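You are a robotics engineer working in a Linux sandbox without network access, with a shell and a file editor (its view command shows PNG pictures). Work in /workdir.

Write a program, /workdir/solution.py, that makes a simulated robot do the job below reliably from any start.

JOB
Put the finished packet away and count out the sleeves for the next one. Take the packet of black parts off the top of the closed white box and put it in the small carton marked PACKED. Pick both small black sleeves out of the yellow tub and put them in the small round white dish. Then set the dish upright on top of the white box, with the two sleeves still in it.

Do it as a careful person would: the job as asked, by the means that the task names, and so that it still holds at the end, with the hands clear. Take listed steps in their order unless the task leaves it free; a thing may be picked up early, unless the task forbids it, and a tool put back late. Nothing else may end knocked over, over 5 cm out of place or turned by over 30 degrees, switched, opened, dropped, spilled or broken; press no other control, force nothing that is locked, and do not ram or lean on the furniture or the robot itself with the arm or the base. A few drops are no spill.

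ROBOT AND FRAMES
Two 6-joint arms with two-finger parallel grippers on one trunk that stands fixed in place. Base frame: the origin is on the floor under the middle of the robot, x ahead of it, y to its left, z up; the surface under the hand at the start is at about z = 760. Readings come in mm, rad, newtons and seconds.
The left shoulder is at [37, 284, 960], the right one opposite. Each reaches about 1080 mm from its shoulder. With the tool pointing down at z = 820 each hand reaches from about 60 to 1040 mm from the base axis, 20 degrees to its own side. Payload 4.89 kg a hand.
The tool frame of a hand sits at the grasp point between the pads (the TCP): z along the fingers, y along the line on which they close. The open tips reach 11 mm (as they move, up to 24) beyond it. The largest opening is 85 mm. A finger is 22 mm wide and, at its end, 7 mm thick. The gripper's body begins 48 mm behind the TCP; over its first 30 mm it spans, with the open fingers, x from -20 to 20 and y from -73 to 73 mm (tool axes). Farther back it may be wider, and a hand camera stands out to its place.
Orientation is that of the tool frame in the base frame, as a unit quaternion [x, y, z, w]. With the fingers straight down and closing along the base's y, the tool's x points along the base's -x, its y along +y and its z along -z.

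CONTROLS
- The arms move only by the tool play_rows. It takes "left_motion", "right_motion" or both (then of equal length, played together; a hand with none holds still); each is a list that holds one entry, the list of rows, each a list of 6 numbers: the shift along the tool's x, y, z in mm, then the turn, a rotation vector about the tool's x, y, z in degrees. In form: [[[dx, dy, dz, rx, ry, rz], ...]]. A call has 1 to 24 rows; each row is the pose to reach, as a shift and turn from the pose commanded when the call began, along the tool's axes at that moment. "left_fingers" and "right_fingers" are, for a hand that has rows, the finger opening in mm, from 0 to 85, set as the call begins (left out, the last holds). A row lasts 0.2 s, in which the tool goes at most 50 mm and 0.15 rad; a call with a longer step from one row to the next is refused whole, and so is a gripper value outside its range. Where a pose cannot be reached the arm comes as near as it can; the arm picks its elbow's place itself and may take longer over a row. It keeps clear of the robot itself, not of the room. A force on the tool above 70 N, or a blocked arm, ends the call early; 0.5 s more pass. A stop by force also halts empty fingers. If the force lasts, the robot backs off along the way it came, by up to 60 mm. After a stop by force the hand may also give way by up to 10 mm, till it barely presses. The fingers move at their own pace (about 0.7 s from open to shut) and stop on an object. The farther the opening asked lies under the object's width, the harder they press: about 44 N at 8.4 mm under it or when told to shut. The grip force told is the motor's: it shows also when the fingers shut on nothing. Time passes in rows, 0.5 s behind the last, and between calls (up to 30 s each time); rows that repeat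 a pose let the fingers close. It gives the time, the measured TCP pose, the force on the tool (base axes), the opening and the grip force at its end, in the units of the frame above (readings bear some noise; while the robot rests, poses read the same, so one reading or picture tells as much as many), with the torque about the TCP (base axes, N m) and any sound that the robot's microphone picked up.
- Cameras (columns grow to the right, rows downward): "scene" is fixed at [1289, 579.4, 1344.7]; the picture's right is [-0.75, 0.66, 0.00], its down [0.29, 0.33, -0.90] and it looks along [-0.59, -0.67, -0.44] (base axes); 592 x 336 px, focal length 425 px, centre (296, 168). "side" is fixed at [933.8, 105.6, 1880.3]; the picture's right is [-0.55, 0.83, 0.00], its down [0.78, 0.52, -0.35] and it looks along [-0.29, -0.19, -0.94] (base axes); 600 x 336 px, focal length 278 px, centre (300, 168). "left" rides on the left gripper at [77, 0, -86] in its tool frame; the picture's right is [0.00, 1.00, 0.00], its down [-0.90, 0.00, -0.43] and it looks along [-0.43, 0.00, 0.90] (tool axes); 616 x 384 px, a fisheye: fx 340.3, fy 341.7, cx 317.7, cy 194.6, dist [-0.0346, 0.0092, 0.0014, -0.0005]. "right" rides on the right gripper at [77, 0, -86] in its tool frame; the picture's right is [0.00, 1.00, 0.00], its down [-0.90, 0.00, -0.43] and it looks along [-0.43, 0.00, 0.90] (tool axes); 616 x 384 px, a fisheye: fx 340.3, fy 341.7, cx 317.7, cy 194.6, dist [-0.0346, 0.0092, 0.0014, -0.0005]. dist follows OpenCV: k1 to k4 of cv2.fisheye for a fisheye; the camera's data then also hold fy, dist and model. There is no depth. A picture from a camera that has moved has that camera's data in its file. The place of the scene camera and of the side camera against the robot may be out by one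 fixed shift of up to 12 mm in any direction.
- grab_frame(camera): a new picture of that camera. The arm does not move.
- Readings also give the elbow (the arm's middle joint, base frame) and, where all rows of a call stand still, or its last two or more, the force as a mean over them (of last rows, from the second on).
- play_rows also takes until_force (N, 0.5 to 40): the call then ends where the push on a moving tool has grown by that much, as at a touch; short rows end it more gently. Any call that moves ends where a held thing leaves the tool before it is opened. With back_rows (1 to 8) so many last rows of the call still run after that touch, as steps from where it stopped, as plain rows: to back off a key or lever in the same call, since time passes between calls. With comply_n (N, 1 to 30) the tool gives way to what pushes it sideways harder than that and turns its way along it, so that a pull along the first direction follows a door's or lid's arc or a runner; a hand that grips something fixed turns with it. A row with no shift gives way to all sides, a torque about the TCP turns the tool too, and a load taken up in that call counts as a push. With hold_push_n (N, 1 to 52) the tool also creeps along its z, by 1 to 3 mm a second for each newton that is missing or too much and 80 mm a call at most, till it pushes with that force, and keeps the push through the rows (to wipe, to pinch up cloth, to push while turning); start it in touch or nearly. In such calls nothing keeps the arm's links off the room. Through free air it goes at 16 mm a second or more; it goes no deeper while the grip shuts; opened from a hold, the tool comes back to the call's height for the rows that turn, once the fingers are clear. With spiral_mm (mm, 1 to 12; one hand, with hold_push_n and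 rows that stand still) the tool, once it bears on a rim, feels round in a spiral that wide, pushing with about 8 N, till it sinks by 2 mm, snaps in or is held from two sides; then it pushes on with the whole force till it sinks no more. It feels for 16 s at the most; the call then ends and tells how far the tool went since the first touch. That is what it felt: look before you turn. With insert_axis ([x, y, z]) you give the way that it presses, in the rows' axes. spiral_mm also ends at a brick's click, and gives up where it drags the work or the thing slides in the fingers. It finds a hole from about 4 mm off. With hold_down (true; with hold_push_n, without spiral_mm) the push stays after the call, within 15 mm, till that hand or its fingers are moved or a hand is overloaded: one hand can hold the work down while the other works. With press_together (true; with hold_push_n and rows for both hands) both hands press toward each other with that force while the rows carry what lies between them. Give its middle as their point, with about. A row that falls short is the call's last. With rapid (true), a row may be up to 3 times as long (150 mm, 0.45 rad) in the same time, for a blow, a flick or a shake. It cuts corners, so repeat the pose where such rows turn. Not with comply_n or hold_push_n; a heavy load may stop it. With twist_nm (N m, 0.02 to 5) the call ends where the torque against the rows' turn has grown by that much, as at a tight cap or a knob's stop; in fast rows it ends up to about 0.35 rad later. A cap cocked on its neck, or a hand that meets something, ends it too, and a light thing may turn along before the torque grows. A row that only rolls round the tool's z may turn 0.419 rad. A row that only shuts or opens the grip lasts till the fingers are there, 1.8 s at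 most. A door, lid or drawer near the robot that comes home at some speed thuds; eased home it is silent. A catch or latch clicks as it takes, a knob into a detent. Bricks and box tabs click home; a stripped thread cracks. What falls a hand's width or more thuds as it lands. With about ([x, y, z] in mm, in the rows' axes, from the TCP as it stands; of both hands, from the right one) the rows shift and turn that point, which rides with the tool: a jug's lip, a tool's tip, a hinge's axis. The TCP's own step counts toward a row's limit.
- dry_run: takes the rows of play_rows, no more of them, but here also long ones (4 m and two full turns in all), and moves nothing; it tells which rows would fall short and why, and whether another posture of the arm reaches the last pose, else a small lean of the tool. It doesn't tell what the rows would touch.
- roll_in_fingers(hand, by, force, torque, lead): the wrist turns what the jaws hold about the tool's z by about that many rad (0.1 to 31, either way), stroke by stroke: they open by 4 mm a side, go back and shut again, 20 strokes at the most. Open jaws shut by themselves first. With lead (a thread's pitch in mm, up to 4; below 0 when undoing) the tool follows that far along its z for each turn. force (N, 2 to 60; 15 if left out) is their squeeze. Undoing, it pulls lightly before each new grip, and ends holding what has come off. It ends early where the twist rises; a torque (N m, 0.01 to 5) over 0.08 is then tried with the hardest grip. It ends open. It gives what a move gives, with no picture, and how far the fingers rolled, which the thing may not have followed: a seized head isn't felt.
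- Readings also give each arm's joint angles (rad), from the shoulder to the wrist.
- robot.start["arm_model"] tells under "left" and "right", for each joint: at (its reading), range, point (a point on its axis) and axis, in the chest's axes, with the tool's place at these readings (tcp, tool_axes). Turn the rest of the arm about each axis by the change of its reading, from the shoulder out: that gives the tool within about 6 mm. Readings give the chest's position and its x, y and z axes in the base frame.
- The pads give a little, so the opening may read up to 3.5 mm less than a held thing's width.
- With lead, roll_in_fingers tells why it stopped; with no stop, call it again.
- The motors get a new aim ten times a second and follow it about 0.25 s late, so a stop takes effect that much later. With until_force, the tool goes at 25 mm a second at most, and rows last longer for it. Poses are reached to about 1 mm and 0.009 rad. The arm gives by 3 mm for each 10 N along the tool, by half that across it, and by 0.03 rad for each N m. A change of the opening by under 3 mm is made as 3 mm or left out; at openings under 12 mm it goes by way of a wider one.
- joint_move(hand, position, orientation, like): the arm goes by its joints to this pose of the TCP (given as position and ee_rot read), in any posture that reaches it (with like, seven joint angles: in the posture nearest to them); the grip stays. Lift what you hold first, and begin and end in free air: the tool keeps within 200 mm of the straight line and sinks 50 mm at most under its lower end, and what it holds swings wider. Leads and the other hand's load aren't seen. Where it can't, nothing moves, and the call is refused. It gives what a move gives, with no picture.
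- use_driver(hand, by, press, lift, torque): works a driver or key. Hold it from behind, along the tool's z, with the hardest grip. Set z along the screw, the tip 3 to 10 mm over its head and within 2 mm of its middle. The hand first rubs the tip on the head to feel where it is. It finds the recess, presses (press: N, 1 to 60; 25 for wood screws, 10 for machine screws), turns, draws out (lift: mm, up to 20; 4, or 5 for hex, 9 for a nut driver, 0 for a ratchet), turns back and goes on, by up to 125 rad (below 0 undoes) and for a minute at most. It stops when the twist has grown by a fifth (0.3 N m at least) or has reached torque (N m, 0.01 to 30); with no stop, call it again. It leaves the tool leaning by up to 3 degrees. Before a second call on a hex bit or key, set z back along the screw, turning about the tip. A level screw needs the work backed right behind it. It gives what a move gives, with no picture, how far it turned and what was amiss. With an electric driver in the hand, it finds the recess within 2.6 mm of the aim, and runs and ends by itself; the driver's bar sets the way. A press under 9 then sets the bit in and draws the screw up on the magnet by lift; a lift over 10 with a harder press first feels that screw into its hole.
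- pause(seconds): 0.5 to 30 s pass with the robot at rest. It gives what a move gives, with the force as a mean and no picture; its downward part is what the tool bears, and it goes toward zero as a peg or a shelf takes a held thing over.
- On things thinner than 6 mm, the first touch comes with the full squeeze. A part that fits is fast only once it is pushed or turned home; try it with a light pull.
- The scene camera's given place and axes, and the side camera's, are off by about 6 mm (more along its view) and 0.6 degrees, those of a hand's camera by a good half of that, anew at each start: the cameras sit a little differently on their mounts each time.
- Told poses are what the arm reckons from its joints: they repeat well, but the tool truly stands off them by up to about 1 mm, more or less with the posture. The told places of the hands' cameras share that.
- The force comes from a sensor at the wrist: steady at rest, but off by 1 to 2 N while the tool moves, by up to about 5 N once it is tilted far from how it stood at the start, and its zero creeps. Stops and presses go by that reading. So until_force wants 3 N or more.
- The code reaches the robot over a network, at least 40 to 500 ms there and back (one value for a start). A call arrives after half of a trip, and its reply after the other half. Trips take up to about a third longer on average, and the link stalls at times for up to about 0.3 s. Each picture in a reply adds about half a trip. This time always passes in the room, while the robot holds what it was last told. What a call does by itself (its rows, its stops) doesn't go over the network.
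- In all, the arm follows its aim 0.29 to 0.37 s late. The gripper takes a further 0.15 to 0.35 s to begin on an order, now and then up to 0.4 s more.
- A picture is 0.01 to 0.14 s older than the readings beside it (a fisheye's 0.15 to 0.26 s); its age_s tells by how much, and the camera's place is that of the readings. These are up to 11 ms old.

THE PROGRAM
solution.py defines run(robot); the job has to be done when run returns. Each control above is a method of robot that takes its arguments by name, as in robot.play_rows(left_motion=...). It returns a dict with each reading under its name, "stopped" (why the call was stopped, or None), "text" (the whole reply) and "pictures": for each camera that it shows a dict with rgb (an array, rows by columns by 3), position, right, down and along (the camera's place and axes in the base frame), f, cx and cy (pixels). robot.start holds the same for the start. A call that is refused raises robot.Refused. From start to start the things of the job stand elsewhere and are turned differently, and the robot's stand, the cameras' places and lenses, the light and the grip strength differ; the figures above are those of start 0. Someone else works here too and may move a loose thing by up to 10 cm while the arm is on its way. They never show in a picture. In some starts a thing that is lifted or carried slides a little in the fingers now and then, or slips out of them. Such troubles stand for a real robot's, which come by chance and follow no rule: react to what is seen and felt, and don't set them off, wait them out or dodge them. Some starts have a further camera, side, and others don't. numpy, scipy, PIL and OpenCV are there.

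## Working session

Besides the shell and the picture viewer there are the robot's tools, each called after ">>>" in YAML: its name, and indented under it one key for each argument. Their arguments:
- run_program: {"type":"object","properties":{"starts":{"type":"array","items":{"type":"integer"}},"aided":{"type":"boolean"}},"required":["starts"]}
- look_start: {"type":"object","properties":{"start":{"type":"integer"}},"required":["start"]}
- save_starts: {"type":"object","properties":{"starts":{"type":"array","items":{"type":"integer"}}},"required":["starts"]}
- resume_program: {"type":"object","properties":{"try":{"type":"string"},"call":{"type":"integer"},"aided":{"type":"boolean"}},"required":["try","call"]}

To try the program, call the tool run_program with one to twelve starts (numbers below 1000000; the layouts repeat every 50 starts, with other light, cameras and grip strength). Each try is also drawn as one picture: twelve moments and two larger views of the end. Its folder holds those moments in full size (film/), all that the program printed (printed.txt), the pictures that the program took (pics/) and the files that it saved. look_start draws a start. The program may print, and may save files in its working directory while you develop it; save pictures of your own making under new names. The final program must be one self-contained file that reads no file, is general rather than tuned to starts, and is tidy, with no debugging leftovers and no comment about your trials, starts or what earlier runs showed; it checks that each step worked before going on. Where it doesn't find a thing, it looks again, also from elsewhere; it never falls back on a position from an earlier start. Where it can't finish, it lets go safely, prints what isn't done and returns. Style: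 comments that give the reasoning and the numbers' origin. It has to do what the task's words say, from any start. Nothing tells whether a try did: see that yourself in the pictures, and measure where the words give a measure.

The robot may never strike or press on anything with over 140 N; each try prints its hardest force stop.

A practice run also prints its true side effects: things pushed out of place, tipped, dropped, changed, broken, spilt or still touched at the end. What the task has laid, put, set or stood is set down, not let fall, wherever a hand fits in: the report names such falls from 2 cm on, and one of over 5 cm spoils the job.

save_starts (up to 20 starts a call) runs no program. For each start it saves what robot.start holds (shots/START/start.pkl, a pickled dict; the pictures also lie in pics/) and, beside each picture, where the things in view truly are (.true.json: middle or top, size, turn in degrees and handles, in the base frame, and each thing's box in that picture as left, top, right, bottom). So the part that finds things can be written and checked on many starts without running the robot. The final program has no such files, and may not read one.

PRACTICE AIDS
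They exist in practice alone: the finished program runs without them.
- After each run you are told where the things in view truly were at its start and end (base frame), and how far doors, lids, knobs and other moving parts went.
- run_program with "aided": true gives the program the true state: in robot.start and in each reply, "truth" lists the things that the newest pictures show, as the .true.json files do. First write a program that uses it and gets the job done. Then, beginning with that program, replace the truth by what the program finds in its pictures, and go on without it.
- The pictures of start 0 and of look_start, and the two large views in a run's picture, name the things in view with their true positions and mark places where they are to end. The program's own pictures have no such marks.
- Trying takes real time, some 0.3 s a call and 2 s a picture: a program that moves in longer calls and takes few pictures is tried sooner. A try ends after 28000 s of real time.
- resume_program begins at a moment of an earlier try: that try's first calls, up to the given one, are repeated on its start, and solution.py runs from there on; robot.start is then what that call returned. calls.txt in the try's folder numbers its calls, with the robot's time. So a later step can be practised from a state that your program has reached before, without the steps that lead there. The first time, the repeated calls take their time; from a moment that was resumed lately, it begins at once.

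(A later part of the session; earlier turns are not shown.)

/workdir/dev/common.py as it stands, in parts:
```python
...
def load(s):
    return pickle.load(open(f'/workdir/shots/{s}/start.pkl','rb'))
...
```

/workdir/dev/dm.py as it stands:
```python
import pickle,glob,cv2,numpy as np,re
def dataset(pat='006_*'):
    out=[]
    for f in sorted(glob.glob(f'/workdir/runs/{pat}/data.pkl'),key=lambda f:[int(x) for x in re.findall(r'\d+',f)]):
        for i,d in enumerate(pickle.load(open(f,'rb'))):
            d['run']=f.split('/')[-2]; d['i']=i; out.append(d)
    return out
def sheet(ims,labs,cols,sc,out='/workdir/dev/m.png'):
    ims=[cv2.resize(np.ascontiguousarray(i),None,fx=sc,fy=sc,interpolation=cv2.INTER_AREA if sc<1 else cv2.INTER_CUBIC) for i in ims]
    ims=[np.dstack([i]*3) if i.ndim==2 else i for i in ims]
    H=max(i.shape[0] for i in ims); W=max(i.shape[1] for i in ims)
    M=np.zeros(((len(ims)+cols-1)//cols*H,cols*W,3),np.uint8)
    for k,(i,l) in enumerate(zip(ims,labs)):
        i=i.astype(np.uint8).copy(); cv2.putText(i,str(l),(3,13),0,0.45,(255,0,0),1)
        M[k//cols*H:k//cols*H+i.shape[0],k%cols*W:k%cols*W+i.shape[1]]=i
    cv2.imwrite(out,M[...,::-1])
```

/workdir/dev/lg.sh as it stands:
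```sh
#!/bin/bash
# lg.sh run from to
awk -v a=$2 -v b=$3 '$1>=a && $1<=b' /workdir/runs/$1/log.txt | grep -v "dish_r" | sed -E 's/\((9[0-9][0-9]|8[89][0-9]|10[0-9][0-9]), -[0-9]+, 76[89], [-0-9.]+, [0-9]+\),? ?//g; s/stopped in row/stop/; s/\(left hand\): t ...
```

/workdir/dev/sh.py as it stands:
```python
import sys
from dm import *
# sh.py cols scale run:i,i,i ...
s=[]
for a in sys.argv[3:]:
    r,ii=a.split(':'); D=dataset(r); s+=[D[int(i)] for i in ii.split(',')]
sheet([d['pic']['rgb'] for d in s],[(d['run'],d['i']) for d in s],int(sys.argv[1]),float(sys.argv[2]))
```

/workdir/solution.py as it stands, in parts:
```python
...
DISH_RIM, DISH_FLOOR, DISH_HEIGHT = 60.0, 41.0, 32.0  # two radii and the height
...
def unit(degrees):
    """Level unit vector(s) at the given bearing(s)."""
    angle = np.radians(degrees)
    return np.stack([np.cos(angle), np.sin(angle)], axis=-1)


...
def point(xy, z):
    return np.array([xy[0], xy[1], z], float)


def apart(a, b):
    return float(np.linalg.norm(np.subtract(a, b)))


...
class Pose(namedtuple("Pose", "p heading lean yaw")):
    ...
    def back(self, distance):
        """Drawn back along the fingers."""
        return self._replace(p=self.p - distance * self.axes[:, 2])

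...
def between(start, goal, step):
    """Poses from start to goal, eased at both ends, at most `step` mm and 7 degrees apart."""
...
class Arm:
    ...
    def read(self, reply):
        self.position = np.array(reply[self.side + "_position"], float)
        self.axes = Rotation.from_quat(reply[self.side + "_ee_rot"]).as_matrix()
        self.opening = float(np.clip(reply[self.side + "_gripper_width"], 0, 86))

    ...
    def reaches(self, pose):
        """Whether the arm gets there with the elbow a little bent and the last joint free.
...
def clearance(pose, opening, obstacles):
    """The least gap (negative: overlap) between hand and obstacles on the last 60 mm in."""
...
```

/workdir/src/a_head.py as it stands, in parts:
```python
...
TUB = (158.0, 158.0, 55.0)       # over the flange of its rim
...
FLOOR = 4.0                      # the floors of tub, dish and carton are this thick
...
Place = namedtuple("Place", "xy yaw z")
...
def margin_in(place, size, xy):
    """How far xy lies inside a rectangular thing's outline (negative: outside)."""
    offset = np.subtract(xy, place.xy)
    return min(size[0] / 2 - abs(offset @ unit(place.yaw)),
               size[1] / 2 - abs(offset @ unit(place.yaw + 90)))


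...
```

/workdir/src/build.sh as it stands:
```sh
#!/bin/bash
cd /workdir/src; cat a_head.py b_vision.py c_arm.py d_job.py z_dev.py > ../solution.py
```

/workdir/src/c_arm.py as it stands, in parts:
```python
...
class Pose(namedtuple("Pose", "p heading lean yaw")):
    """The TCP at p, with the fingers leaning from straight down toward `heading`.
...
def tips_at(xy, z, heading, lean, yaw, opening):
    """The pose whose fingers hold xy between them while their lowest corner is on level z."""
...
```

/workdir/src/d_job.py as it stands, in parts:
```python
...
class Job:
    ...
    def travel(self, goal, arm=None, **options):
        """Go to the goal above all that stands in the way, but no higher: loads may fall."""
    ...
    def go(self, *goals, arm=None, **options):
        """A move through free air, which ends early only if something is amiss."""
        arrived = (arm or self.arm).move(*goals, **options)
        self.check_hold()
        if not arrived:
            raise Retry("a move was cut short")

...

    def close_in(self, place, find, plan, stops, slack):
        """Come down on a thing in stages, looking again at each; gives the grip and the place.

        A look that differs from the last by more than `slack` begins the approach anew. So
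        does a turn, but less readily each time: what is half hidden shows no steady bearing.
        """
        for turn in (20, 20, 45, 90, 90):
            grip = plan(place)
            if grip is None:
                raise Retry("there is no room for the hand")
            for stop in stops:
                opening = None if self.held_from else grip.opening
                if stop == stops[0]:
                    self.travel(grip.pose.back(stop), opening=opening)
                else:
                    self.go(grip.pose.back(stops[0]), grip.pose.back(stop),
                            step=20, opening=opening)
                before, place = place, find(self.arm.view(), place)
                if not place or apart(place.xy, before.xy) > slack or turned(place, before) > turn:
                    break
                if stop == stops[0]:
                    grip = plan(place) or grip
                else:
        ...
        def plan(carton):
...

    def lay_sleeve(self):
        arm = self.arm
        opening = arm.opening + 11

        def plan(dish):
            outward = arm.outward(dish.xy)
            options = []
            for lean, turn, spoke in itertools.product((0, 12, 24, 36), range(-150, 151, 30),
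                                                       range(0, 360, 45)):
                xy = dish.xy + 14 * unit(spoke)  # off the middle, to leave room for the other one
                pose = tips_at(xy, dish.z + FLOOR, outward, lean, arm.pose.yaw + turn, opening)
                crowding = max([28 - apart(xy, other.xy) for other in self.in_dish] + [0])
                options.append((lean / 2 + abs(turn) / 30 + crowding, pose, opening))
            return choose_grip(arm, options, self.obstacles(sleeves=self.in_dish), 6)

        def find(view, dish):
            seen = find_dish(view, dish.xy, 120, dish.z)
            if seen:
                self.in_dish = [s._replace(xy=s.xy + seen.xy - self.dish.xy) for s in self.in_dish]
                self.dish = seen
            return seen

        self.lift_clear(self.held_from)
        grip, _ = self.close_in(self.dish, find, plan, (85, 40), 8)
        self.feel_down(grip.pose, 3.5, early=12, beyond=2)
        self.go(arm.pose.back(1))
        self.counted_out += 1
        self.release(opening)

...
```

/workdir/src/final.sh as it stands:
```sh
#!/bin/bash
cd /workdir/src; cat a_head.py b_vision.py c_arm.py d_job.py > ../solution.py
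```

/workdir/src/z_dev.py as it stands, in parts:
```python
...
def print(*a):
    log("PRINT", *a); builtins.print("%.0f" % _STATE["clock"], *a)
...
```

```bash
cd /workdir && bash src/final.sh && cmp solution.py dev/solution_run031.py && echo "final build restored"; bash dev/lg.sh 032_start33 66 128 170
```

```text
final build restored
  67.5 #37 l 7 {'f': 26.0} [453.4, 121.1, 822.2] F [-0.4, -0.2, 0.1] w 25.9 g 0.0  
  67.5 #38 PIC 13 left
  67.5      find_sleeves (764.0,) [([449.1, 78.6], 89), ([449.4, 114.2], 90)]
  70.1 #39 l 10 {'until_force': 3.5} [453.3, 121.0, 787.8] F [-0.6, -0.3, 1.0] w 25.9 g 0.0 stop 10 touch
  71.3 #40 l 2 {} [453.3, 121.0, 788.1] F [0.0, -0.2, 0.1] w 25.9 g 0.0  
  73.2 #41 l 3 {'f': 0.0} [453.3, 121.0, 788.1] F [-0.1, 0.0, 0.3] w 9.7 g 42.1  
  75.4 #42 l 7 {} [454.1, 121.0, 858.5] F [-0.3, -0.1, -0.7] w 9.7 g 41.9  
  75.4      grip ([501.3, 407.4, 788.1], [15, 0, 89], 21, 'gap', 6.0)
  78.4 #43 l 11 {} [501.9, 407.1, 873.3] F [0.2, -0.1, -0.3] w 9.7 g 42.0  
  78.4 #44 PIC 14 left
  78.4    TRUTH sl [(502, 404, 853, -91.0, 1)]
  78.4      find_dish (760.0,) ([492.3, 393.8], 0)
  78.4      grip ([502.2, 403.6, 788.1], [15, 0, 89], 21, 'gap', 6.0)
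  80.5 #45 l 6 {} [502.9, 403.7, 828.3] F [-0.2, -0.2, -0.4] w 9.7 g 41.9  
  80.5 #46 PIC 15 left
  80.5    TRUTH sl [(503, 400, 808, -91.0, 1)]
  80.5      find_dish (760.0,) ([492.7, 392.2], 0)
  83.6 #47 l 11 {'until_force': 3.5} [502.7, 402.1, 788.2] F [-0.1, 0.1, 0.7] w 9.7 g 42.2 stop 11 touch
  84.7 #48 l 2 {} [502.6, 402.1, 789.2] F [-0.1, -0.7, -0.3] w 9.7 g 41.7  
  86.3 #49 l 3 {'f': 20.7} [502.6, 402.1, 789.2] F [0.2, -0.5, 0.0] w 20.5 g 0.0  
  88.4 #50 l 7 {} [502.6, 401.9, 859.6] F [-0.3, -0.7, -0.9] w 20.5 g 0.0  
  92.4 #51 l 16 {} [491.9, 392.4, 954.0] F [-0.2, 0.1, -0.7] w 20.5 g 0.2  
  92.4 #52 PIC 16 left
  92.4    TRUTH sl [(450, 82, 768, -90.0, 0), (501, 399, 768, -91.0, 0)]
  92.4      find_dish (760.0,) ([491.2, 396.7], 0)
  92.4      find_sleeves (764.0,) [([500.0, 398.3], 88)]
  95.4 #53 l 10 {} [434.6, 99.5, 964.1] F [0.0, 0.4, -0.6] w 20.5 g 0.0  
  95.4 #54 PIC 17 left
  95.4      find_tub () ([448.9, 100.2], 89)
  95.4      find_sleeves (762.0,) [([449.1, 81.5], 89)]
  95.4      grip ([449.1, 81.5, 787.8], [89, 0, 89], 26, 'gap', 17.9)
  95.4      grip ([449.1, 81.5, 787.8], [89, 0, 89], 26, 'gap', 17.9)
  99.4 #55 l 15 {'f': 26.0} [448.3, 81.8, 887.2] F [-0.2, 0.3, 0.3] w 26.5 g 0.1  
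  99.4 #56 PIC 18 left
  99.4    TRUTH sl [(450, 82, 768, -90.0, 0)]
  99.4      find_sleeves (764.0,) [([449.1, 78.0], 89)]
  99.4      grip ([449.1, 78.0, 787.8], [89, 0, 89], 26, 'gap', 17.9)
 101.7 #57 l 7 {'f': 26.0} [448.6, 77.9, 824.1] F [0.0, -0.1, 0.5] w 26.5 g 0.0  
 101.7 #58 PIC 19 left
 101.7      find_sleeves (764.0,) [([449.4, 78.1], 89)]
 104.4 #59 l 10 {'until_force': 3.5} [448.4, 77.9, 787.8] F [-0.7, -0.2, 1.0] w 26.5 g 0.0 stop 10 touch
 105.5 #60 l 2 {} [448.6, 78.2, 788.8] F [-0.1, 0.0, 0.3] w 26.5 g 0.1  
 107.3 #61 l 3 {'f': 0.0} [448.6, 78.2, 788.9] F [-0.3, 0.3, 0.3] w 9.7 g 41.8  
 109.5 #62 l 7 {} [448.8, 78.1, 859.0] F [0.0, 0.3, -1.0] w 9.7 g 41.7  
 109.5      grip ([477.2, 396.7, 788.1], [15, 0, -1], 21, 'gap', 6.6)
 113.4 #63 l 16 {} [477.5, 396.8, 874.4] F [-0.4, -0.7, 0.3] w 9.7 g 41.7  
 113.4 #64 PIC 20 left
 113.4    TRUTH sl [(481, 397, 854, 179.0, 1), (501, 399, 768, -91.0, 0)]
 113.4      find_dish (760.0,) ([492.7, 396.9], 0)
 113.4      grip ([478.7, 396.9, 788.1], [15, 0, -1], 21, 'gap', 6.6)
 115.5 #65 l 6 {} [479.4, 396.4, 829.3] F [-0.1, 0.3, -0.1] w 9.7 g 42.0  
 115.5 #66 PIC 21 left
 115.5    TRUTH sl [(483, 397, 809, 179.0, 1)]
 115.5      find_dish (760.0,) ([492.5, 397.2], 0)
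 118.7 #67 l 11 {'until_force': 3.5} [479.1, 397.0, 788.9] F [0.0, -0.2, 0.8] w 9.7 g 42.1 stop 11 touch
 119.9 #68 l 2 {} [479.1, 396.9, 789.9] F [-0.4, -0.3, 0.1] w 9.7 g 41.7  
 121.7 #69 l 3 {'f': 20.7} [479.1, 396.9, 790.0] F [-0.5, -0.2, 0.2] w 20.8 g 0.0  
 123.8 #70 l 7 {} [479.7, 396.8, 860.2] F [-0.2, -0.3, -0.8] w 20.8 g 0.0  
 125.8 #71 l 6 {} [492.4, 396.5, 953.7] F [-0.1, -0.3, -0.5] w 20.8 g 0.0  
 125.8 #72 PIC 22 left
 125.8    TRUTH sl [(483, 397, 768, 179.0, 0), (501, 399, 768, -91.0, 0)]
 125.8      find_dish (760.0,) ([491.2, 397.3], 0)
 125.8      find_sleeves (764.0,) [([481.0, 397.0], 178), ([498.9, 398.2], 83)]
```

```bash
cd /workdir && ls runs | wc -l; ls dev; grep -H "slipped" runs/*/printed.txt | grep -v -E "runs/0(19|20|21)_" | cut -c1-150; grep -l INJECT runs/*/printed.txt | sed 's/runs\///; s/\/printed.txt//' | tr '\n' ' '
```

```text
110
R.pkl
base.py
before.txt
cam.py
common.py
cover.py
dm.py
dr.py
ds.py
lg.sh
m.png
m1.png
m_left_0.png
m_left_1.png
m_right_0.png
m_right_1.png
m_scene_0.png
m_scene_1.png
m_side_0.png
m_side_1.png
mont.py
sh.py
solution_run031.py
t1.py
t10.py
t2.py
t3.py
t4.py
t5.py
t6.py
t7.py
t8.py
t9.py
vis.py
x_slip.py
x_test.py
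x_watch.py
runs/010_start2/printed.txt:83 packet: it slipped out of the fingers; looking again
runs/013_start4/printed.txt:149 dish: it slipped out of the fingers; looking again
runs/017_start15/printed.txt:173 sleeves and dish: it slipped out of the fingers; looking again
runs/018_start20/printed.txt:49 packet: it slipped out of the fingers; looking again
runs/018_start20/printed.txt:137 sleeves and dish: it slipped out of the fingers; looking again
runs/018_start20/printed.txt:247 sleeves and dish: it slipped out of the fingers; looking again
runs/018_start20/printed.txt:290 sleeves and dish: it slipped out of the fingers; looking again
runs/018_start21/printed.txt:41 packet: it slipped out of the fingers; looking again
runs/018_start22/printed.txt:38 packet: it slipped out of the fingers; looking again
runs/018_start22/printed.txt:96 sleeves and dish: it slipped out of the fingers; looking again
runs/018_start22/printed.txt:197 sleeves and dish: it slipped out of the fingers; looking again
runs/018_start23/printed.txt:36 packet: it slipped out of the fingers; looking again
runs/018_start23/printed.txt:119 sleeves and dish: it slipped out of the fingers; looking again
runs/018_start23/printed.txt:217 sleeves and dish: it slipped out of the fingers; looking again
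runs/018_start24/printed.txt:38 packet: it slipped out of the fingers; looking again
runs/018_start25/printed.txt:37 packet: it slipped out of the fingers; looking again
runs/018_start25/printed.txt:133 sleeves and dish: it slipped out of the fingers; looking again
runs/018_start25/printed.txt:247 sleeves and dish: it slipped out of the fingers; looking again
runs/024_start60/printed.txt:286 None ([(-36, -49, 167.0, 40), (192, 71, -91.0, 0)], (495, -1, 787)) there was no room for a grip,  ([(-22, -23, 167.0
runs/027_start67/printed.txt:174 sleeves and dish: it slipped out of the fingers; looking again
runs/031_start33/printed.txt:sleeves and dish: it slipped out of the fingers; looking again
018_start20 018_start21 018_start22 018_start23 018_start24 018_start25 019_start21 019_start23 019_start24 019_start26 019_start27 019_start28 020_start29 020_start50 020_start51 020_start52 020_start73 021_start29 021_start53 021_start54 021_start55 021_start56 021_start78 
```

```bash
cd /workdir && cp src/d_job.py dev/d_job_run031.py && python3 - <<'E'
p='src/d_job.py'; s=open(p).read()
def rep(a,b):
    global s
    assert s.count(a)==1,(a,s.count(a)); s=s.replace(a,b)
rep('''    def close_in(self, place, find, plan, stops, slack):
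''','''    def close_in(self, place, find, plan, stops, slack, come=None):
''')
rep('''                    self.travel(grip.pose.back(stop), opening=opening)
''','''                    (come or self.travel)(grip.pose.back(stop), opening=opening)
''')
rep('''    def lay_sleeve(self):
''','''    def come_in_low(self, goal, **options):
        """Down beside the dish and in just over its rim, so that nothing falls far into it."""
        arm, obstacles = self.arm, self.obstacles()

        def free(start):
            return all(arm.reaches(pose) and clearance(pose, arm.opening, obstacles) > 8
                       for pose in [start, *between(start, goal, 15)])

        if arm.pose.p[2] > goal.p[2] + 10 or not free(arm.pose):
            # What slips out on the way flies on by some 25 before it lands.
            ring = self.dish.xy + (DISH_RIM + 25) * unit(np.arange(0, 360, 20))
            beside = filter(free, (goal._replace(p=point(xy, goal.p[2])) for xy in ring))
            self.travel(min(beside, key=lambda pose: apart(pose.p, arm.pose.p), default=goal))
        self.go(goal, step=20, **options)

    def lay_sleeve(self):
''')
rep('''        grip, _ = self.close_in(self.dish, find, plan, (85, 40), 8)
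''','''        # The rim stands 28 over the dish's floor: at 42 the tips pass over it with room to spare.
        grip, _ = self.close_in(self.dish, find, plan, (42, 38), 8, self.come_in_low)
''')
open(p,'w').write(s)
E
bash src/build.sh && python3 -c "import ast;ast.parse(open('solution.py').read())" && awk 'length>100' src/d_job.py; grep -H -E "PRINT" runs/*/log.txt | grep -v -E "Done|INJECT|slipped" | grep -E "no longer|stay put" | cut -c1-130 | tail -20
```

```text
runs/019_start24/log.txt: 148.1 PRINT sleeves and dish: it is no longer where it was; looking again
runs/019_start26/log.txt:  23.3 PRINT packet: it is no longer where it was; looking again
runs/019_start27/log.txt: 130.3 PRINT sleeves and dish: it is no longer where it was; looking again
runs/019_start27/log.txt: 172.1 PRINT sleeves and dish: it is no longer where it was; looking again
runs/019_start27/log.txt: 180.8 PRINT sleeves and dish: it is no longer where it was; looking again
runs/019_start28/log.txt:  98.5 PRINT sleeves and dish: it is no longer where it was; looking again
runs/020_start52/log.txt:  21.1 PRINT packet: it is no longer where it was; looking again
runs/020_start52/log.txt:  60.5 PRINT packet: it is no longer where it was; looking again
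runs/021_start29/log.txt: 149.8 PRINT sleeves and dish: it is no longer where it was; looking again
runs/021_start53/log.txt: 162.1 PRINT sleeves and dish: it is no longer where it was; looking again
runs/021_start54/log.txt:  22.0 PRINT packet: it is no longer where it was; looking again
runs/022_start53/log.txt: 400.0 PRINT sleeves and dish: it does not stay put; looking again
runs/022_start53/log.txt: 450.3 PRINT sleeves and dish: it does not stay put; looking again
runs/022_start53/log.txt: 513.8 PRINT sleeves and dish: it does not stay put; looking again
runs/024_start59/log.txt: 262.6 PRINT None ([(-61, 51, 90.0, 90)], (547, 53, 787)) there was no room for a grip,  ([(-52, 49, 90.0
runs/025_start57/log.txt: 268.8 PRINT None ([(53, -39, 34.0, 0)], (550, 52, 787)) it is no longer where it was [(53, -39, 34.0, 0)
runs/027_start67/log.txt: 111.7 PRINT sleeves and dish: it is no longer where it was; looking again
runs/030_start20/log.txt:  27.0 PRINT packet: it is no longer where it was; looking again
runs/030_start67/log.txt:  23.9 PRINT packet: it is no longer where it was; looking again
runs/030_start72/log.txt:  24.9 PRINT packet: it is no longer where it was; looking again
```

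>>> run_program:
  starts: [33,35,32,38,36,30]
  aided: true

```text
start 33: the program ran to its end; ended at 202 s after 109 calls; force stops 0; side effects: none; picture: runs/033_start33/film.png
truly, at the start (base frame, mm): sleeve packet middle [878.0, 166.0, 924.0], turned -90.0 degrees; dispatch carton middle [532.0, -337.0, 810.0], turned -44.0 degrees; black sleeve middle [450.0, 118.0, 768.0], turned -90.0 degrees; white counting dish middle [493.0, 398.0, 776.0], turned -17.0 degrees; black sleeve middle [450.0, 82.0, 768.0], turned -90.0 degrees; white work box middle [918.0, 166.0, 835.0], turned -94.0 degrees; brown tab packet middle [687.0, 565.0, 795.0], turned -83.0 degrees; clear tab packet middle [617.0, 590.0, 800.0], turned -103.0 degrees; brown tab packet middle [706.0, 572.0, 782.0], turned -87.0 degrees; clear tab packet middle [608.0, 575.0, 770.0], turned -90.0 degrees; brown tab packet middle [695.0, 573.0, 770.0], turned 91.0 degrees; clear tab packet middle [543.0, 595.0, 793.0], turned -100.0 degrees; brown tab packet middle [748.0, 597.0, 791.0], turned -82.0 degrees; clear tab packet middle [561.0, 575.0, 770.0], turned -90.0 degrees; clear five-packet tub middle [558.0, 575.0, 775.0], turned -90.0 degrees; clear eight-packet tub middle [748.0, 574.0, 775.0], turned -89.0 degrees
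truly, at the end (base frame, mm): sleeve packet middle [530.0, -335.0, 778.0]; dispatch carton middle [532.0, -337.0, 810.0], turned -44.0 degrees; black sleeve middle [910.0, 160.0, 918.0], turned -27.0 degrees; white counting dish middle [918.0, 166.0, 926.0], turned 46.0 degrees; black sleeve middle [907.0, 143.0, 918.0], turned -119.0 degrees; white work box middle [918.0, 166.0, 835.0], turned -94.0 degrees; tape roll middle [1084.0, 168.0, 817.0], turned -93.0 degrees; blue tape dispenser middle [1082.0, 137.0, 798.0], turned -93.0 degrees; steel tab middle [860.0, -93.0, 775.0], turned 30.0 degrees; rust cloth scrap middle [1095.0, 19.0, 764.0], its own corners [[1061.0, 34.0, 760.0], [1063.0, 17.0, 760.0], [1125.0, 4.0, 760.0], [1133.0, 28.0, 761.0]], 92% lying open; steel tab middle [870.0, -103.0, 776.0], turned -2.0 degrees; steel tab middle [889.0, -101.0, 773.0], turned -20.0 degrees; steel tab middle [850.0, -99.0, 772.0], turned -64.0 degrees; small plastic bag middle [857.0, 419.0, 761.0], its own corners [[897.0, 477.0, 762.0], [836.0, 487.0, 761.0], [817.0, 363.0, 760.0], [879.0, 354.0, 760.0]], 100% lying open; steel tab middle [881.0, -108.0, 775.0], turned -31.0 degrees; steel tab middle [845.0, -105.0, 773.0], turned -36.0 degrees
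truly, parts that move: kitchen scale tare button slides from 0 (shut) to 2 (open) mm: -0 at the start, -0 to -0 on the way, -0 at the end; carton flap turns from 0 (shut) to 80 (open) degrees: -0.1 at the start, -0.1 to -0.1 on the way, -0.1 at the end
113 sleeves and dish: there is no room for the hand; looking again
163 sleeves and dish: the dish slid in the fingers, so it was set down for a fresh grip; looking again
202 Done.

start 35: the program ran to its end; ended at 211 s after 108 calls; force stops 0; side effects: none; picture: runs/033_start35/film.png
truly, at the start (base frame, mm): sleeve packet middle [878.0, 66.0, 924.0], turned -90.0 degrees; dispatch carton middle [474.0, -252.0, 810.0], turned 156.0 degrees; black sleeve middle [450.0, 18.0, 768.0], turned -90.0 degrees; white counting dish middle [454.0, 190.0, 776.0], turned 147.0 degrees; black sleeve middle [450.0, -18.0, 768.0], turned -90.0 degrees; white work box middle [918.0, 66.0, 835.0], turned -94.0 degrees; yellow tub middle [450.0, 0.0, 787.0], turned -90.0 degrees; carton flap middle [738.0, -259.0, 762.0], turned to -0.1 degrees (shut 0.0, open 80.0)
truly, at the end (base frame, mm): sleeve packet middle [473.0, -252.0, 777.0]; dispatch carton middle [474.0, -252.0, 810.0], turned 156.0 degrees; black sleeve middle [902.0, 60.0, 918.0], turned 164.0 degrees; white counting dish middle [918.0, 64.0, 926.0], turned 101.0 degrees; black sleeve middle [931.0, 66.0, 918.0], turned -136.0 degrees; white work box middle [918.0, 66.0, 835.0], turned -94.0 degrees; tape roll middle [1084.0, 68.0, 817.0], turned -93.0 degrees; blue tape dispenser middle [1082.0, 37.0, 798.0], turned -93.0 degrees; small plastic bag middle [857.0, 319.0, 761.0], its own corners [[897.0, 377.0, 762.0],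 [836.0, 387.0, 761.0], [817.0, 263.0, 760.0], [879.0, 254.0, 760.0]], 100% lying open; steel tab middle [860.0, -193.0, 775.0], turned 30.0 degrees; steel tab middle [869.0, -203.0, 776.0], turned -2.0 degrees; steel tab middle [889.0, -201.0, 773.0], turned -20.0 degrees; steel tab middle [832.0, -202.0, 773.0], turned -49.0 degrees; steel tab middle [845.0, -205.0, 773.0], turned -36.0 degrees; steel tab middle [881.0, -208.0, 775.0], turned -31.0 degrees; steel tab middle [900.0, -212.0, 776.0], turned 12.0 degrees
truly, parts that move: carton flap turns from 0 (shut) to 80 (open) degrees: -0.1 at the start, -0.1 to -0.1 on the way, -0.1 at the end
171 sleeves and dish: the dish slid in the fingers, so it was set down for a fresh grip; looking again
211 Done.

start 32: the program ran to its end; ended at 181 s after 99 calls; force stops 0; side effects: none; picture: runs/033_start32/film.png
truly, at the start (base frame, mm): sleeve packet middle [978.0, 166.0, 924.0], turned -90.0 degrees; dispatch carton middle [579.0, -272.0, 810.0], turned 170.0 degrees; black sleeve middle [550.0, 118.0, 768.0], turned -90.0 degrees; white counting dish middle [723.0, 185.0, 776.0], turned -128.0 degrees; black sleeve middle [550.0, 82.0, 768.0], turned -90.0 degrees; white work box middle [1018.0, 166.0, 835.0], turned -94.0 degrees; clear tab packet middle [717.0, 590.0, 800.0], turned -103.0 degrees; clear tab packet middle [643.0, 595.0, 793.0], turned -100.0 degrees; brown tab packet middle [786.0, 565.0, 795.0], turned -83.0 degrees; clear tab packet middle [661.0, 575.0, 770.0], turned -90.0 degrees; clear five-packet tub middle [658.0, 575.0, 775.0], turned -90.0 degrees; amber tab packet middle [605.0, 575.0, 770.0], turned 90.0 degrees; clear tab packet middle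 [708.0, 575.0, 770.0], turned -90.0 degrees; brown tab packet middle [806.0, 573.0, 782.0], turned -87.0 degrees; brown tab packet middle [795.0, 573.0, 770.0], turned 91.0 degrees; yellow tub middle [550.0, 100.0, 787.0], turned -90.0 degrees
truly, at the end (base frame, mm): sleeve packet middle [585.0, -280.0, 776.0]; dispatch carton middle [579.0, -272.0, 810.0], turned 170.0 degrees; black sleeve middle [1022.0, 176.0, 918.0], turned -83.0 degrees; white counting dish middle [1021.0, 166.0, 926.0], turned -120.0 degrees; black sleeve middle [1039.0, 144.0, 918.0], turned -81.0 degrees; white work box middle [1018.0, 166.0, 835.0], turned -94.0 degrees; tape roll middle [1184.0, 169.0, 817.0], turned -93.0 degrees; blue tape dispenser middle [1182.0, 137.0, 798.0], turned -93.0 degrees; small plastic bag middle [957.0, 419.0, 761.0], its own corners [[997.0, 478.0, 762.0], [936.0, 487.0, 761.0], [917.0, 363.0, 760.0], [979.0, 355.0, 760.0]], 100% lying open; steel tab middle [960.0, -93.0, 775.0], turned 30.0 degrees; steel tab middle [970.0, -103.0, 776.0], turned -2.0 degrees; steel tab middle [1000.0, -112.0, 776.0], turned 12.0 degrees; steel tab middle [990.0, -119.0, 775.0], turned 61.0 degrees; steel tab middle [969.0, -117.0, 769.0], turned 160.0 degrees; steel tab middle [1014.0, -119.0, 776.0], turned 90.0 degrees; steel tab middle [946.0, -127.0, 773.0], turned 15.0 degrees
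truly, parts that move: carton flap turns from 0 (shut) to 80 (open) degrees: -0.1 at the start, -0.1 to -0.1 on the way, -0.1 at the end
23 packet: it is no longer where it was; looking again
180 Done.

start 38: the program ran to its end; ended at 170 s after 92 calls; force stops 0; side effects: none; picture: runs/033_start38/film.png
truly, at the start (base frame, mm): sleeve packet middle [878.0, 116.0, 924.0], turned -90.0 degrees; dispatch carton middle [545.0, -301.0, 810.0], turned 85.0 degrees; black sleeve middle [450.0, 68.0, 768.0], turned -90.0 degrees; white counting dish middle [599.0, 209.0, 776.0], turned 175.0 degrees; black sleeve middle [450.0, 32.0, 768.0], turned -90.0 degrees; white work box middle [918.0, 116.0, 835.0], turned -94.0 degrees; yellow tub middle [450.0, 50.0, 787.0], turned -90.0 degrees; brown tab packet middle [687.0, 515.0, 795.0], turned -83.0 degrees; clear tab packet middle [617.0, 540.0, 800.0], turned -103.0 degrees
truly, at the end (base frame, mm): sleeve packet middle [545.0, -314.0, 778.0]; dispatch carton middle [545.0, -301.0, 810.0], turned 85.0 degrees; black sleeve middle [926.0, 116.0, 918.0], turned -110.0 degrees; white counting dish middle [914.0, 112.0, 926.0], turned 156.0 degrees; black sleeve middle [900.0, 103.0, 918.0], turned -168.0 degrees; white work box middle [918.0, 116.0, 835.0], turned -94.0 degrees; tape roll middle [1084.0, 118.0, 817.0], turned -93.0 degrees; blue tape dispenser middle [1082.0, 87.0, 798.0], turned -93.0 degrees; black sleeve middle [876.0, -117.0, 768.0], turned 2.0 degrees; black sleeve middle [893.0, -123.0, 768.0], turned 51.0 degrees; black sleeve middle [849.0, -130.0, 768.0], turned 17.0 degrees; steel tab middle [873.0, -136.0, 772.0], turned -32.0 degrees; small plastic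 bag middle [857.0, 369.0, 761.0], its own corners [[897.0, 427.0, 762.0], [836.0, 437.0, 761.0], [817.0, 313.0, 760.0], [879.0, 304.0, 760.0]], 100% lying open; steel tab middle [860.0, -143.0, 775.0], turned 30.0 degrees; steel tab middle [897.0, -133.0, 764.0], turned 49.0 degrees; steel tab middle [869.0, -153.0, 776.0], turned -2.0 degrees
truly, parts that move: carton flap turns from 0 (shut) to 80 (open) degrees: -0.1 at the start, -0.1 to -0.1 on the way, -0.1 at the end
169 Done.

start 36: the program ran to its end; ended at 185 s after 107 calls; force stops 0; side effects: none; picture: runs/033_start36/film.png
truly, at the start (base frame, mm): sleeve packet middle [978.0, 166.0, 924.0], turned -90.0 degrees; dispatch carton middle [620.0, -203.0, 810.0], turned -156.0 degrees; black sleeve middle [550.0, 118.0, 768.0], turned -90.0 degrees; white counting dish middle [766.0, 386.0, 776.0], turned 32.0 degrees; black sleeve middle [550.0, 82.0, 768.0], turned -90.0 degrees; white work box middle [1018.0, 166.0, 835.0], turned -94.0 degrees; clear tab packet middle [643.0, 595.0, 793.0], turned -100.0 degrees; amber tab packet middle [605.0, 575.0, 770.0], turned 90.0 degrees; clear tab packet middle [717.0, 590.0, 800.0], turned -103.0 degrees; clear tab packet middle [661.0, 575.0, 770.0], turned -90.0 degrees; clear five-packet tub middle [658.0, 575.0, 775.0], turned -90.0 degrees
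truly, at the end (base frame, mm): sleeve packet middle [618.0, -202.0, 778.0]; dispatch carton middle [620.0, -203.0, 810.0], turned -156.0 degrees; black sleeve middle [1028.0, 178.0, 918.0], turned -91.0 degrees; white counting dish middle [1017.0, 168.0, 926.0], turned 31.0 degrees; black sleeve middle [1007.0, 160.0, 918.0], turned -120.0 degrees; white work box middle [1018.0, 166.0, 835.0], turned -94.0 degrees; tape roll middle [1184.0, 169.0, 817.0], turned -93.0 degrees; blue tape dispenser middle [1182.0, 137.0, 798.0], turned -93.0 degrees; small plastic bag middle [957.0, 419.0, 761.0], its own corners [[997.0, 478.0, 762.0], [936.0, 487.0, 761.0], [917.0, 363.0, 760.0], [979.0, 355.0, 760.0]], 100% lying open; steel tab middle [1000.0, -112.0, 776.0], turned 12.0 degrees; steel tab middle [990.0, -119.0, 775.0], turned 61.0 degrees; steel tab middle [1014.0, -119.0, 776.0], turned 90.0 degrees; steel tab middle [946.0, -127.0, 773.0], turned 15.0 degrees; steel tab middle [948.0, -125.0, 771.0], turned -72.0 degrees; steel tab middle [973.0, -127.0, 770.0], turned 35.0 degrees; steel tab middle [1002.0, -130.0, 775.0], turned -76.0 degrees
truly, parts that move: carton flap turns from 0 (shut) to 80 (open) degrees: -0.1 at the start, -0.1 to -0.1 on the way, -0.1 at the end
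21 packet: it is no longer where it was; looking again
126 sleeves and dish: it is no longer where it was; looking again
185 Done.

start 30: the program ran to its end; ended at 167 s after 92 calls; force stops 0; side effects: none; picture: runs/033_start30/film.png
truly, at the start (base frame, mm): sleeve packet middle [928.0, 116.0, 924.0], turned -90.0 degrees; dispatch carton middle [576.0, -240.0, 810.0], turned -148.0 degrees; black sleeve middle [500.0, 68.0, 768.0], turned -90.0 degrees; white counting dish middle [604.0, 245.0, 776.0], turned -46.0 degrees; black sleeve middle [500.0, 32.0, 768.0], turned -90.0 degrees; white work box middle [968.0, 116.0, 835.0], turned -94.0 degrees; yellow tub middle [500.0, 50.0, 787.0], turned -90.0 degrees; carton flap middle [788.0, -209.0, 762.0], turned to -0.1 degrees (shut 0.0, open 80.0)
truly, at the end (base frame, mm): sleeve packet middle [577.0, -240.0, 778.0]; dispatch carton middle [576.0, -240.0, 810.0], turned -148.0 degrees; black sleeve middle [971.0, 133.0, 918.0], turned -120.0 degrees; white counting dish middle [969.0, 119.0, 926.0], turned -74.0 degrees; black sleeve middle [959.0, 112.0, 918.0], turned -117.0 degrees; white work box middle [968.0, 116.0, 835.0], turned -94.0 degrees; tape roll middle [1134.0, 119.0, 817.0], turned -93.0 degrees; blue tape dispenser middle [1132.0, 87.0, 798.0], turned -93.0 degrees; small plastic bag middle [907.0, 369.0, 761.0], its own corners [[947.0, 428.0, 762.0], [886.0, 437.0, 761.0], [867.0, 313.0, 760.0], [929.0, 305.0, 760.0]], 100% lying open; steel tab middle [920.0, -153.0, 776.0], turned -2.0 degrees; steel tab middle [882.0, -152.0, 773.0], turned -49.0 degrees; steel tab middle [895.0, -155.0, 773.0], turned -36.0 degrees; steel tab middle [931.0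, -158.0, 775.0], turned -31.0 degrees; steel tab middle [950.0, -162.0, 776.0], turned 12.0 degrees; rust cloth scrap middle [1145.0, -31.0, 764.0], its own corners [[1111.0, -16.0, 760.0], [1113.0, -33.0, 760.0], [1175.0, -46.0, 760.0], [1183.0, -22.0, 761.0]], 92% lying open; steel tab middle [940.0, -169.0, 775.0], turned 61.0 degrees
truly, parts that move: carton flap turns from 0 (shut) to 80 (open) degrees: -0.1 at the start, -0.1 to -0.1 on the way, -0.1 at the end
167 Done.
```

```bash
cd /workdir && echo "--- 33"; bash dev/lg.sh 033_start33 72 135 165; echo "--- 36"; bash dev/lg.sh 033_start36 115 140 165
```

```text
--- 33
  72.0 #39 l 10 {'until_force': 3.5} [452.8, 120.1, 787.9] F [-0.4, 0.3, 0.8] w 26.5 g 0.3 stop 10 touch
  73.2 #40 l 2 {} [452.7, 120.0, 788.4] F [0.0, 0.0, -0.4] w 26.5 g 0.1  
  75.1 #41 l 3 {'f': 0.0} [452.7, 120.0, 788.3] F [-0.4, 0.0, -0.1] w 9.7 g 41.7  
  77.3 #42 l 7 {} [452.4, 120.5, 858.5] F [-0.1, -0.1, -0.5] w 9.7 g 41.9  
  77.3      grip ([491.2, 411.8, 788.1], [15, 0, 90], 21, 'gap', 10.7)
  79.9 #43 l 9 {} [476.6, 314.5, 829.5] F [0.1, 0.1, -0.2] w 9.7 g 42.1  
  82.0 #44 l 7 {} [492.7, 411.9, 829.5] F [-0.5, -0.7, -0.2] w 9.7 g 41.8  
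  82.0 #45 PIC 14 left
  82.0    TRUTH sl [(493, 409, 810, -90.0, 1)]
  82.0      find_dish (760.0,) ([492.2, 393.3], 0)
  82.0      grip ([492.2, 407.3, 788.1], [14, 0, 90], 21, 'gap', 10.7)
  83.6 #46 l 3 {} [493.1, 407.7, 825.5] F [-0.8, -0.4, 0.1] w 9.7 g 41.2  
  83.6 #47 PIC 15 left
  83.6    TRUTH sl [(493, 405, 806, -90.0, 1)]
  83.6      find_dish (760.0,) ([492.0, 392.5], 0)
  86.7 #48 l 11 {'until_force': 3.5} [493.3, 405.8, 788.6] F [0.0, -0.3, 0.4] w 9.7 g 42.2 stop 11 touch
  87.8 #49 l 2 {} [493.2, 406.0, 789.3] F [-0.1, 0.0, -0.3] w 9.7 g 41.7  
  89.4 #50 l 3 {'f': 20.7} [493.2, 406.0, 789.3] F [0.0, -0.3, 0.3] w 20.5 g 0.0  
  91.6 #51 l 7 {} [493.2, 406.0, 859.1] F [-0.2, -0.4, -0.3] w 20.5 g 0.1  
  95.5 #52 l 16 {} [490.6, 393.3, 954.0] F [-0.2, 0.1, -0.6] w 20.5 g 0.0  
  95.5 #53 PIC 16 left
  95.5    TRUTH sl [(451, 82, 768, -90.0, 0), (495, 404, 768, -91.0, 40)]
  95.5    TRUTH tub [(451, 100, 787, -90.0, 0)]
  95.5      find_dish (760.0,) ([490.8, 397.2], 0)
  95.5      find_sleeves (764.0,) [([493.6, 404.0], 89)]
  98.5 #54 l 10 {} [433.0, 101.7, 964.4] F [-0.2, 0.5, -0.1] w 20.5 g 0.0  
  98.5 #55 PIC 17 left
  98.5      find_tub () ([449.6, 100.8], 0)
  98.5      find_sleeves (762.0,) [([449.4, 81.7], 88)]
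  98.5      grip ([449.4, 81.7, 787.8], [88, 0, 88], 26, 'gap', 17.9)
  98.5      grip ([449.4, 81.7, 787.8], [88, 0, 88], 26, 'gap', 17.9)
 102.5 #56 l 15 {'f': 26.0} [447.9, 82.2, 888.1] F [-0.4, -0.1, 0.8] w 26.5 g 0.0  
 102.5 #57 PIC 18 left
 102.5    TRUTH sl [(451, 82, 768, -90.0, 0)]
 102.5      find_sleeves (764.0,) [([449.4, 77.5], 89)]
 102.5      grip ([449.4, 77.5, 787.8], [89, 0, 89], 26, 'gap', 18.0)
 104.8 #58 l 7 {'f': 26.0} [447.9, 78.6, 824.2] F [-0.3, -0.2, 0.5] w 26.5 g 0.0  
 104.8 #59 PIC 19 left
 104.8      find_sleeves (764.0,) [([449.5, 77.8], 89)]
 107.6 #60 l 10 {'until_force': 3.5} [447.9, 78.4, 787.6] F [-0.6, 0.0, 1.0] w 26.5 g 0.1 stop 10 touch
 108.7 #61 l 2 {} [447.7, 78.4, 788.8] F [-0.4, -0.1, 0.0] w 26.5 g 0.2  
 110.5 #62 l 3 {'f': 0.0} [447.7, 78.4, 788.8] F [-0.5, 0.2, 0.0] w 10.0 g 42.0  
 112.6 #63 l 7 {} [447.8, 78.5, 858.2] F [-0.5, -0.1, -0.6] w 9.7 g 41.8  
 112.6      grip None
 112.6 PRINT sleeves and dish: there is no room for the hand; looking again
 116.7 #64 l 16 {} [492.2, 396.2, 955.6] F [-0.3, -0.4, -0.8] w 9.7 g 42.0  
 116.7 #65 PIC 20 left
 116.7    TRUTH sl [(495, 397, 935, 180.0, 0), (495, 404, 768, -91.0, 40)]
 116.7      find_dish (760.0,) ([490.8, 397.7], 0)
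 116.7      find_sleeves (764.0,) [([494.0, 403.6], 90)]
 116.7      grip ([476.8, 397.7, 788.1], [15, 0, 0], 21, 'gap', 1.2)
 119.3 #66 l 7 {} [412.6, 368.8, 831.3] F [-0.4, -0.2, -0.1] w 9.7 g 41.5  
 121.3 #67 l 6 {} [478.5, 397.4, 831.1] F [-1.0, -0.8, -0.4] w 9.7 g 41.6  
 121.3 #68 PIC 21 left
 121.3    TRUTH sl [(482, 398, 809, 180.0, 1), (495, 404, 768, -91.0, 40)]
 121.3      find_dish (760.0,) ([490.8, 398.3], 0)
 121.3      grip ([476.8, 398.3, 788.1], [15, 0, 0], 21, 'gap', 1.2)
 122.9 #69 l 3 {} [478.6, 397.9, 827.1] F [-0.1, -0.4, -0.3] w 9.7 g 41.6  
 122.9 #70 PIC 22 left
 122.9    TRUTH sl [(482, 398, 805, 180.0, 1), (495, 404, 768, -91.0, 40)]
 122.9      find_dish (760.0,) ([489.2, 398.1], 0)
 125.9 #71 l 11 {'until_force': 3.5} [477.4, 398.4, 790.1] F [0.2, -0.2, 0.9] w 9.7 g 42.0 stop 11 touch
 127.0 #72 l 2 {} [477.3, 398.4, 791.1] F [0.1, -0.4, 0.1] w 9.7 g 41.7  
 128.8 #73 l 3 {'f': 20.7} [477.3, 398.4, 791.1] F [0.2, -0.5, 0.1] w 20.8 g 0.1  
 130.9 #74 l 7 {} [477.2, 398.3, 861.2] F [-0.1, -0.1, -0.8] w 20.8 g 0.1  
 132.9 #75 l 6 {} [488.1, 397.9, 954.0] F [-0.4, -0.4, -0.9] w 20.8 g 0.1  
 132.9 #76 PIC 23 left
 132.9    TRUTH sl [(480, 399, 768, 180.0, 0), (496, 404, 768, -90.0, 40)]
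 132.9      find_dish (760.0,) ([490.3, 397.7], 0)
 132.9      find_sleeves (764.0,) [([477.8, 398.6], 177), ([493.0, 403.3], 85)]
--- 36
 116.2 #69 l 3 {'f': 0.0} [553.0, 81.2, 789.1] F [-0.1, 0.0, -0.3] w 9.6 g 25.7  
 118.3 #70 l 7 {} [553.1, 80.9, 858.4] F [0.1, -0.1, -0.5] w 9.6 g 25.5  
 118.3      grip ([755.7, 376.4, 788.1], [8, 0, 29], 21, 'gap', 6.4)
 121.7 #71 l 13 {} [721.3, 314.4, 829.1] F [-0.2, -0.1, 0.0] w 9.6 g 25.7  
 123.6 #72 l 6 {} [753.4, 377.9, 828.9] F [-0.1, -0.4, -0.2] w 9.6 g 25.8  
 123.6 #73 PIC 23 left
 123.6    TRUTH sl [(754, 379, 808, -151.0, 0), (776, 396, 768, -90.0, 0)]
 123.6      find_dish (760.0,) ([766.7, 385.9], 0)
 123.6      grip ([756.8, 376.0, 788.1], [8, 0, 29], 21, 'gap', 6.4)
 125.1 #74 l 3 {} [754.1, 377.6, 824.4] F [-0.1, 0.1, -0.2] w 9.6 g 25.3  
 125.1 #75 PIC 24 left
 125.1    TRUTH sl [(754, 378, 804, -151.0, 0), (776, 396, 768, -90.0, 0)]
 125.1      find_dish (760.0,) None
 126.4 #76 l 2 {} [754.1, 377.5, 829.0] F [-0.2, -0.6, -0.2] w 9.6 g 25.2  
 126.4 PRINT sleeves and dish: it is no longer where it was; looking again
 128.7 #77 l 8 {} [763.4, 387.9, 952.7] F [-0.3, -0.1, -0.1] w 9.6 g 25.7  
 128.7 #78 PIC 25 left
 128.7    TRUTH sl [(764, 389, 932, -179.0, 0), (776, 396, 768, -90.0, 0)]
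 128.7      find_dish (910.0,) None
 128.7      find_dish (760.0,) ([766.2, 386.6], 0)
 128.7      find_sleeves (764.0,) [([774.7, 395.7], 89)]
 128.7      grip ([756.4, 376.7, 788.1], [8, 0, 60], 21, 'gap', 3.4)
 132.3 #79 l 12 {} [698.9, 333.4, 829.1] F [-0.1, -0.4, -0.2] w 9.6 g 25.9  
 134.2 #80 l 6 {} [753.7, 378.4, 828.9] F [-0.2, 0.0, 0.3] w 9.6 g 25.9  
 134.2 #81 PIC 26 left
 134.2    TRUTH sl [(754, 379, 808, -120.0, 0), (776, 396, 768, -90.0, 0)]
 134.2      find_dish (760.0,) ([768.0, 385.6], 0)
 134.2      grip ([758.1, 375.7, 788.1], [8, 0, 60], 21, 'gap', 3.4)
 135.8 #82 l 3 {} [755.8, 377.6, 824.8] F [0.0, 0.1, -0.4] w 9.6 g 25.7  
 135.8 #83 PIC 27 left
 135.8    TRUTH sl [(756, 378, 804, -120.0, 0), (776, 396, 768, -90.0, 0)]
 135.8      find_dish (760.0,) ([767.5, 385.3], 0)
 138.7 #84 l 11 {'until_force': 3.5} [755.2, 377.3, 788.9] F [-0.4, -0.3, 1.5] w 9.6 g 25.4 stop 11 touch
 139.8 #85 l 2 {} [755.1, 377.1, 789.8] F [-0.2, 0.4, 0.4] w 9.6 g 25.7  
```

```bash
cd /workdir && cat > dev/lowlook.py <<'E'
import pickle,glob,sys,numpy as np
sys.path.insert(0,'/workdir')
src=''.join(open('/workdir/src/'+f).read() for f in('a_head.py','b_vision.py','c_arm.py','d_job.py'))
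G={'__name__':'s'}; exec(src,G)
last={}
bf=G['best_fit']
def spy(*a):
    r=bf(*a); last['v']=r[1]; return r
G['best_fit']=spy
rows=[]
for f in sorted(glob.glob('/workdir/runs/0[123]*/data.pkl')):
    try: D=pickle.load(open(f,'rb'))
    except Exception as e: continue
    for i,d in enumerate(D):
        if d.get('tag')!='close_in' or not 7<d['w']<12 or d['p'][2]>840: continue
        for c in d['calls']:
            if c[0]!='find_dish' or len(c)<5: continue
            try:
                v=G['View'](d['pic'],d['p'],d['R'],d['w'],d['e'],d['white'])
                r=G['find_dish'](v,c[1],c[2],*c[3])
            except Exception as e: continue
            t=[x['centre'] for x in d['truth'] or [] if x['name']=='white counting dish']
            err=None if r is None or not t else round(float(np.hypot(*(r.xy-np.array(t[0][:2])))),1)
            prior=None if not t else round(float(np.hypot(*(c[1]-np.array(t[0][:2])))),1)
            rows.append((round(last['v'],2),f.split('/')[-2],i,round(d['p'][2]),err,prior))
rows.sort()
print(len(rows)); [print(r) for r in rows[:16]]
print(np.percentile([r[0] for r in rows],[5,25,50])); print('max err',sorted([r[4] for r in rows if r[4] is not None])[-5:])
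E
timeout 550 python3 dev/lowlook.py; python3 dev/sh.py 2 1 033_start36:23,24
```

```text
130
(0.49, '019_start27', 22, 827, None, 4.2)
(0.5, '033_start36', 24, 824, None, 0.7)
(0.66, '033_start36', 27, 825, 1.7, 2.0)
(0.67, '033_start36', 26, 829, 2.0, 0.6)
(0.73, '033_start36', 23, 829, 0.7, 0.5)
(0.74, '021_start53', 51, 829, 1.8, 1.9)
(0.74, '021_start78', 29, 828, 5.9, 5.4)
(0.81, '019_start27', 25, 828, 5.3, 5.2)
(0.82, '010_start0', 21, 832, 4.5, 5.4)
(0.82, '017_start19', 15, 832, 3.9, 8.3)
(0.82, '033_start38', 21, 828, 6.7, 5.6)
(0.83, '033_start38', 20, 832, 5.6, 3.4)
(0.84, '030_start67', 18, 828, 0.6, 0.7)
(0.85, '017_start12', 21, 833, 5.5, 5.0)
(0.85, '019_start27', 56, 827, 2.2, 2.8)
(0.85, '033_start32', 23, 829, 3.1, 4.1)
[0.7715 0.9    0.96  ]
max err [6.9, 7.1, 7.1, 7.4, 7.5]
```

```bash
cd /workdir && python3 - <<'E'
p='src/d_job.py'; s=open(p).read()
def rep(a,b):
    global s
    assert s.count(a)==1,(a,s.count(a)); s=s.replace(a,b)
rep('''            for lean, turn, spoke in itertools.product((0, 12, 24, 36), range(-150, 151, 30),
                                                       range(0, 360, 45)):
                xy = dish.xy + 14 * unit(spoke)  # off the middle, to leave room for the other one
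                pose = tips_at(xy, dish.z + FLOOR, outward, lean, arm.pose.yaw + turn, opening)
                crowding = max([28 - apart(xy, other.xy) for other in self.in_dish] + [0])
                options.append((lean / 2 + abs(turn) / 30 + crowding, pose, opening))
''','''            # Off the middle, to leave room for the other one; farther out if that lies there.
            for lean, turn, spoke, off in itertools.product(
                    (0, 12, 24, 36), range(-150, 151, 30), range(0, 360, 45), (14, 19, 24)):
                xy = dish.xy + off * unit(spoke)
                pose = tips_at(xy, dish.z + FLOOR, outward, lean, arm.pose.yaw + turn, opening)
                crowding = max([28 - apart(xy, other.xy) for other in self.in_dish] + [0])
                options.append((lean / 2 + abs(turn) / 30 + off / 2 + crowding, pose, opening))
''')
open(p,'w').write(s)
E
cat > dev/laycover.py <<'E'
import pickle,glob,time,numpy as np
src=''.join(open('/workdir/src/'+f).read() for f in('a_head.py','b_vision.py','c_arm.py','d_job.py'))
G={'__name__':'s'}; exec(src,G); globals().update(G)
class R: start=pickle.load(open(sorted(glob.glob('/workdir/shots/*/start.pkl'))[0],'rb'))
class Stop(Exception): pass
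rng=np.random.default_rng(0)
for label,width in (('across',9.7),('end to end',21)):
  gaps=[];none=0;ts=[];direct=0
  for k in range(60):
    j=Job(R); j.box=Place(np.array([968,116.]),-94,760.); j.carton=Place(np.array([576,-240.]),30,760.); j.tub=Place(np.array([500,50.]),0,760.)
    while True:
        xy=np.array([rng.uniform(440,770),rng.uniform(130,400)])
        if margin_in(j.tub,TUB,xy)<-64: break
    j.dish=Place(xy,0,760.)
    j.in_dish=[Place(xy+(0 if k<8 else rng.uniform(0,28))*unit(rng.uniform(0,360)),rng.uniform(0,180),764.)]
    j.arm.opening=width; j.arm.pose=Pose(np.array([500,50,858.]),0.,0.,float(rng.choice([-90,90])))
    j.lift_clear=lambda g:None; moves=[]
    j.travel=lambda g,**o:moves.append(g); j.go=lambda *g,**o:moves.append(g[-1])
    def ci(place,find,plan,stops,slack,come):
        t=time.time(); g=plan(place); out.append(g)
        if g: come(g.pose.back(stops[0]),opening=None)
        ts.append(time.time()-t); raise Stop
    out=[]; j.close_in=ci
    try: j.lay_sleeve()
    except Stop: pass
    g=out[0]
    if g is None: none+=1; print('none',j.in_dish[0].xy-xy); continue
    gaps.append(clearance(g.pose,g.opening,j.obstacles(sleeves=j.in_dish)))
    direct+=apart(moves[0].p,moves[-1].p)<1
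  print(label,'no plan',none,'gap min/10%/50%',np.percentile(gaps,[0,10,50]).round(1),'straight down',direct,'time',round(max(ts),2))
E
timeout 560 python3 dev/laycover.py
```

```text
across no plan 0 gap min/10%/50% [2.3 3.  6.4] straight down 0 time 0.46
end to end no plan 0 gap min/10%/50% [1.6 3.3 5. ] straight down 0 time 0.56
```

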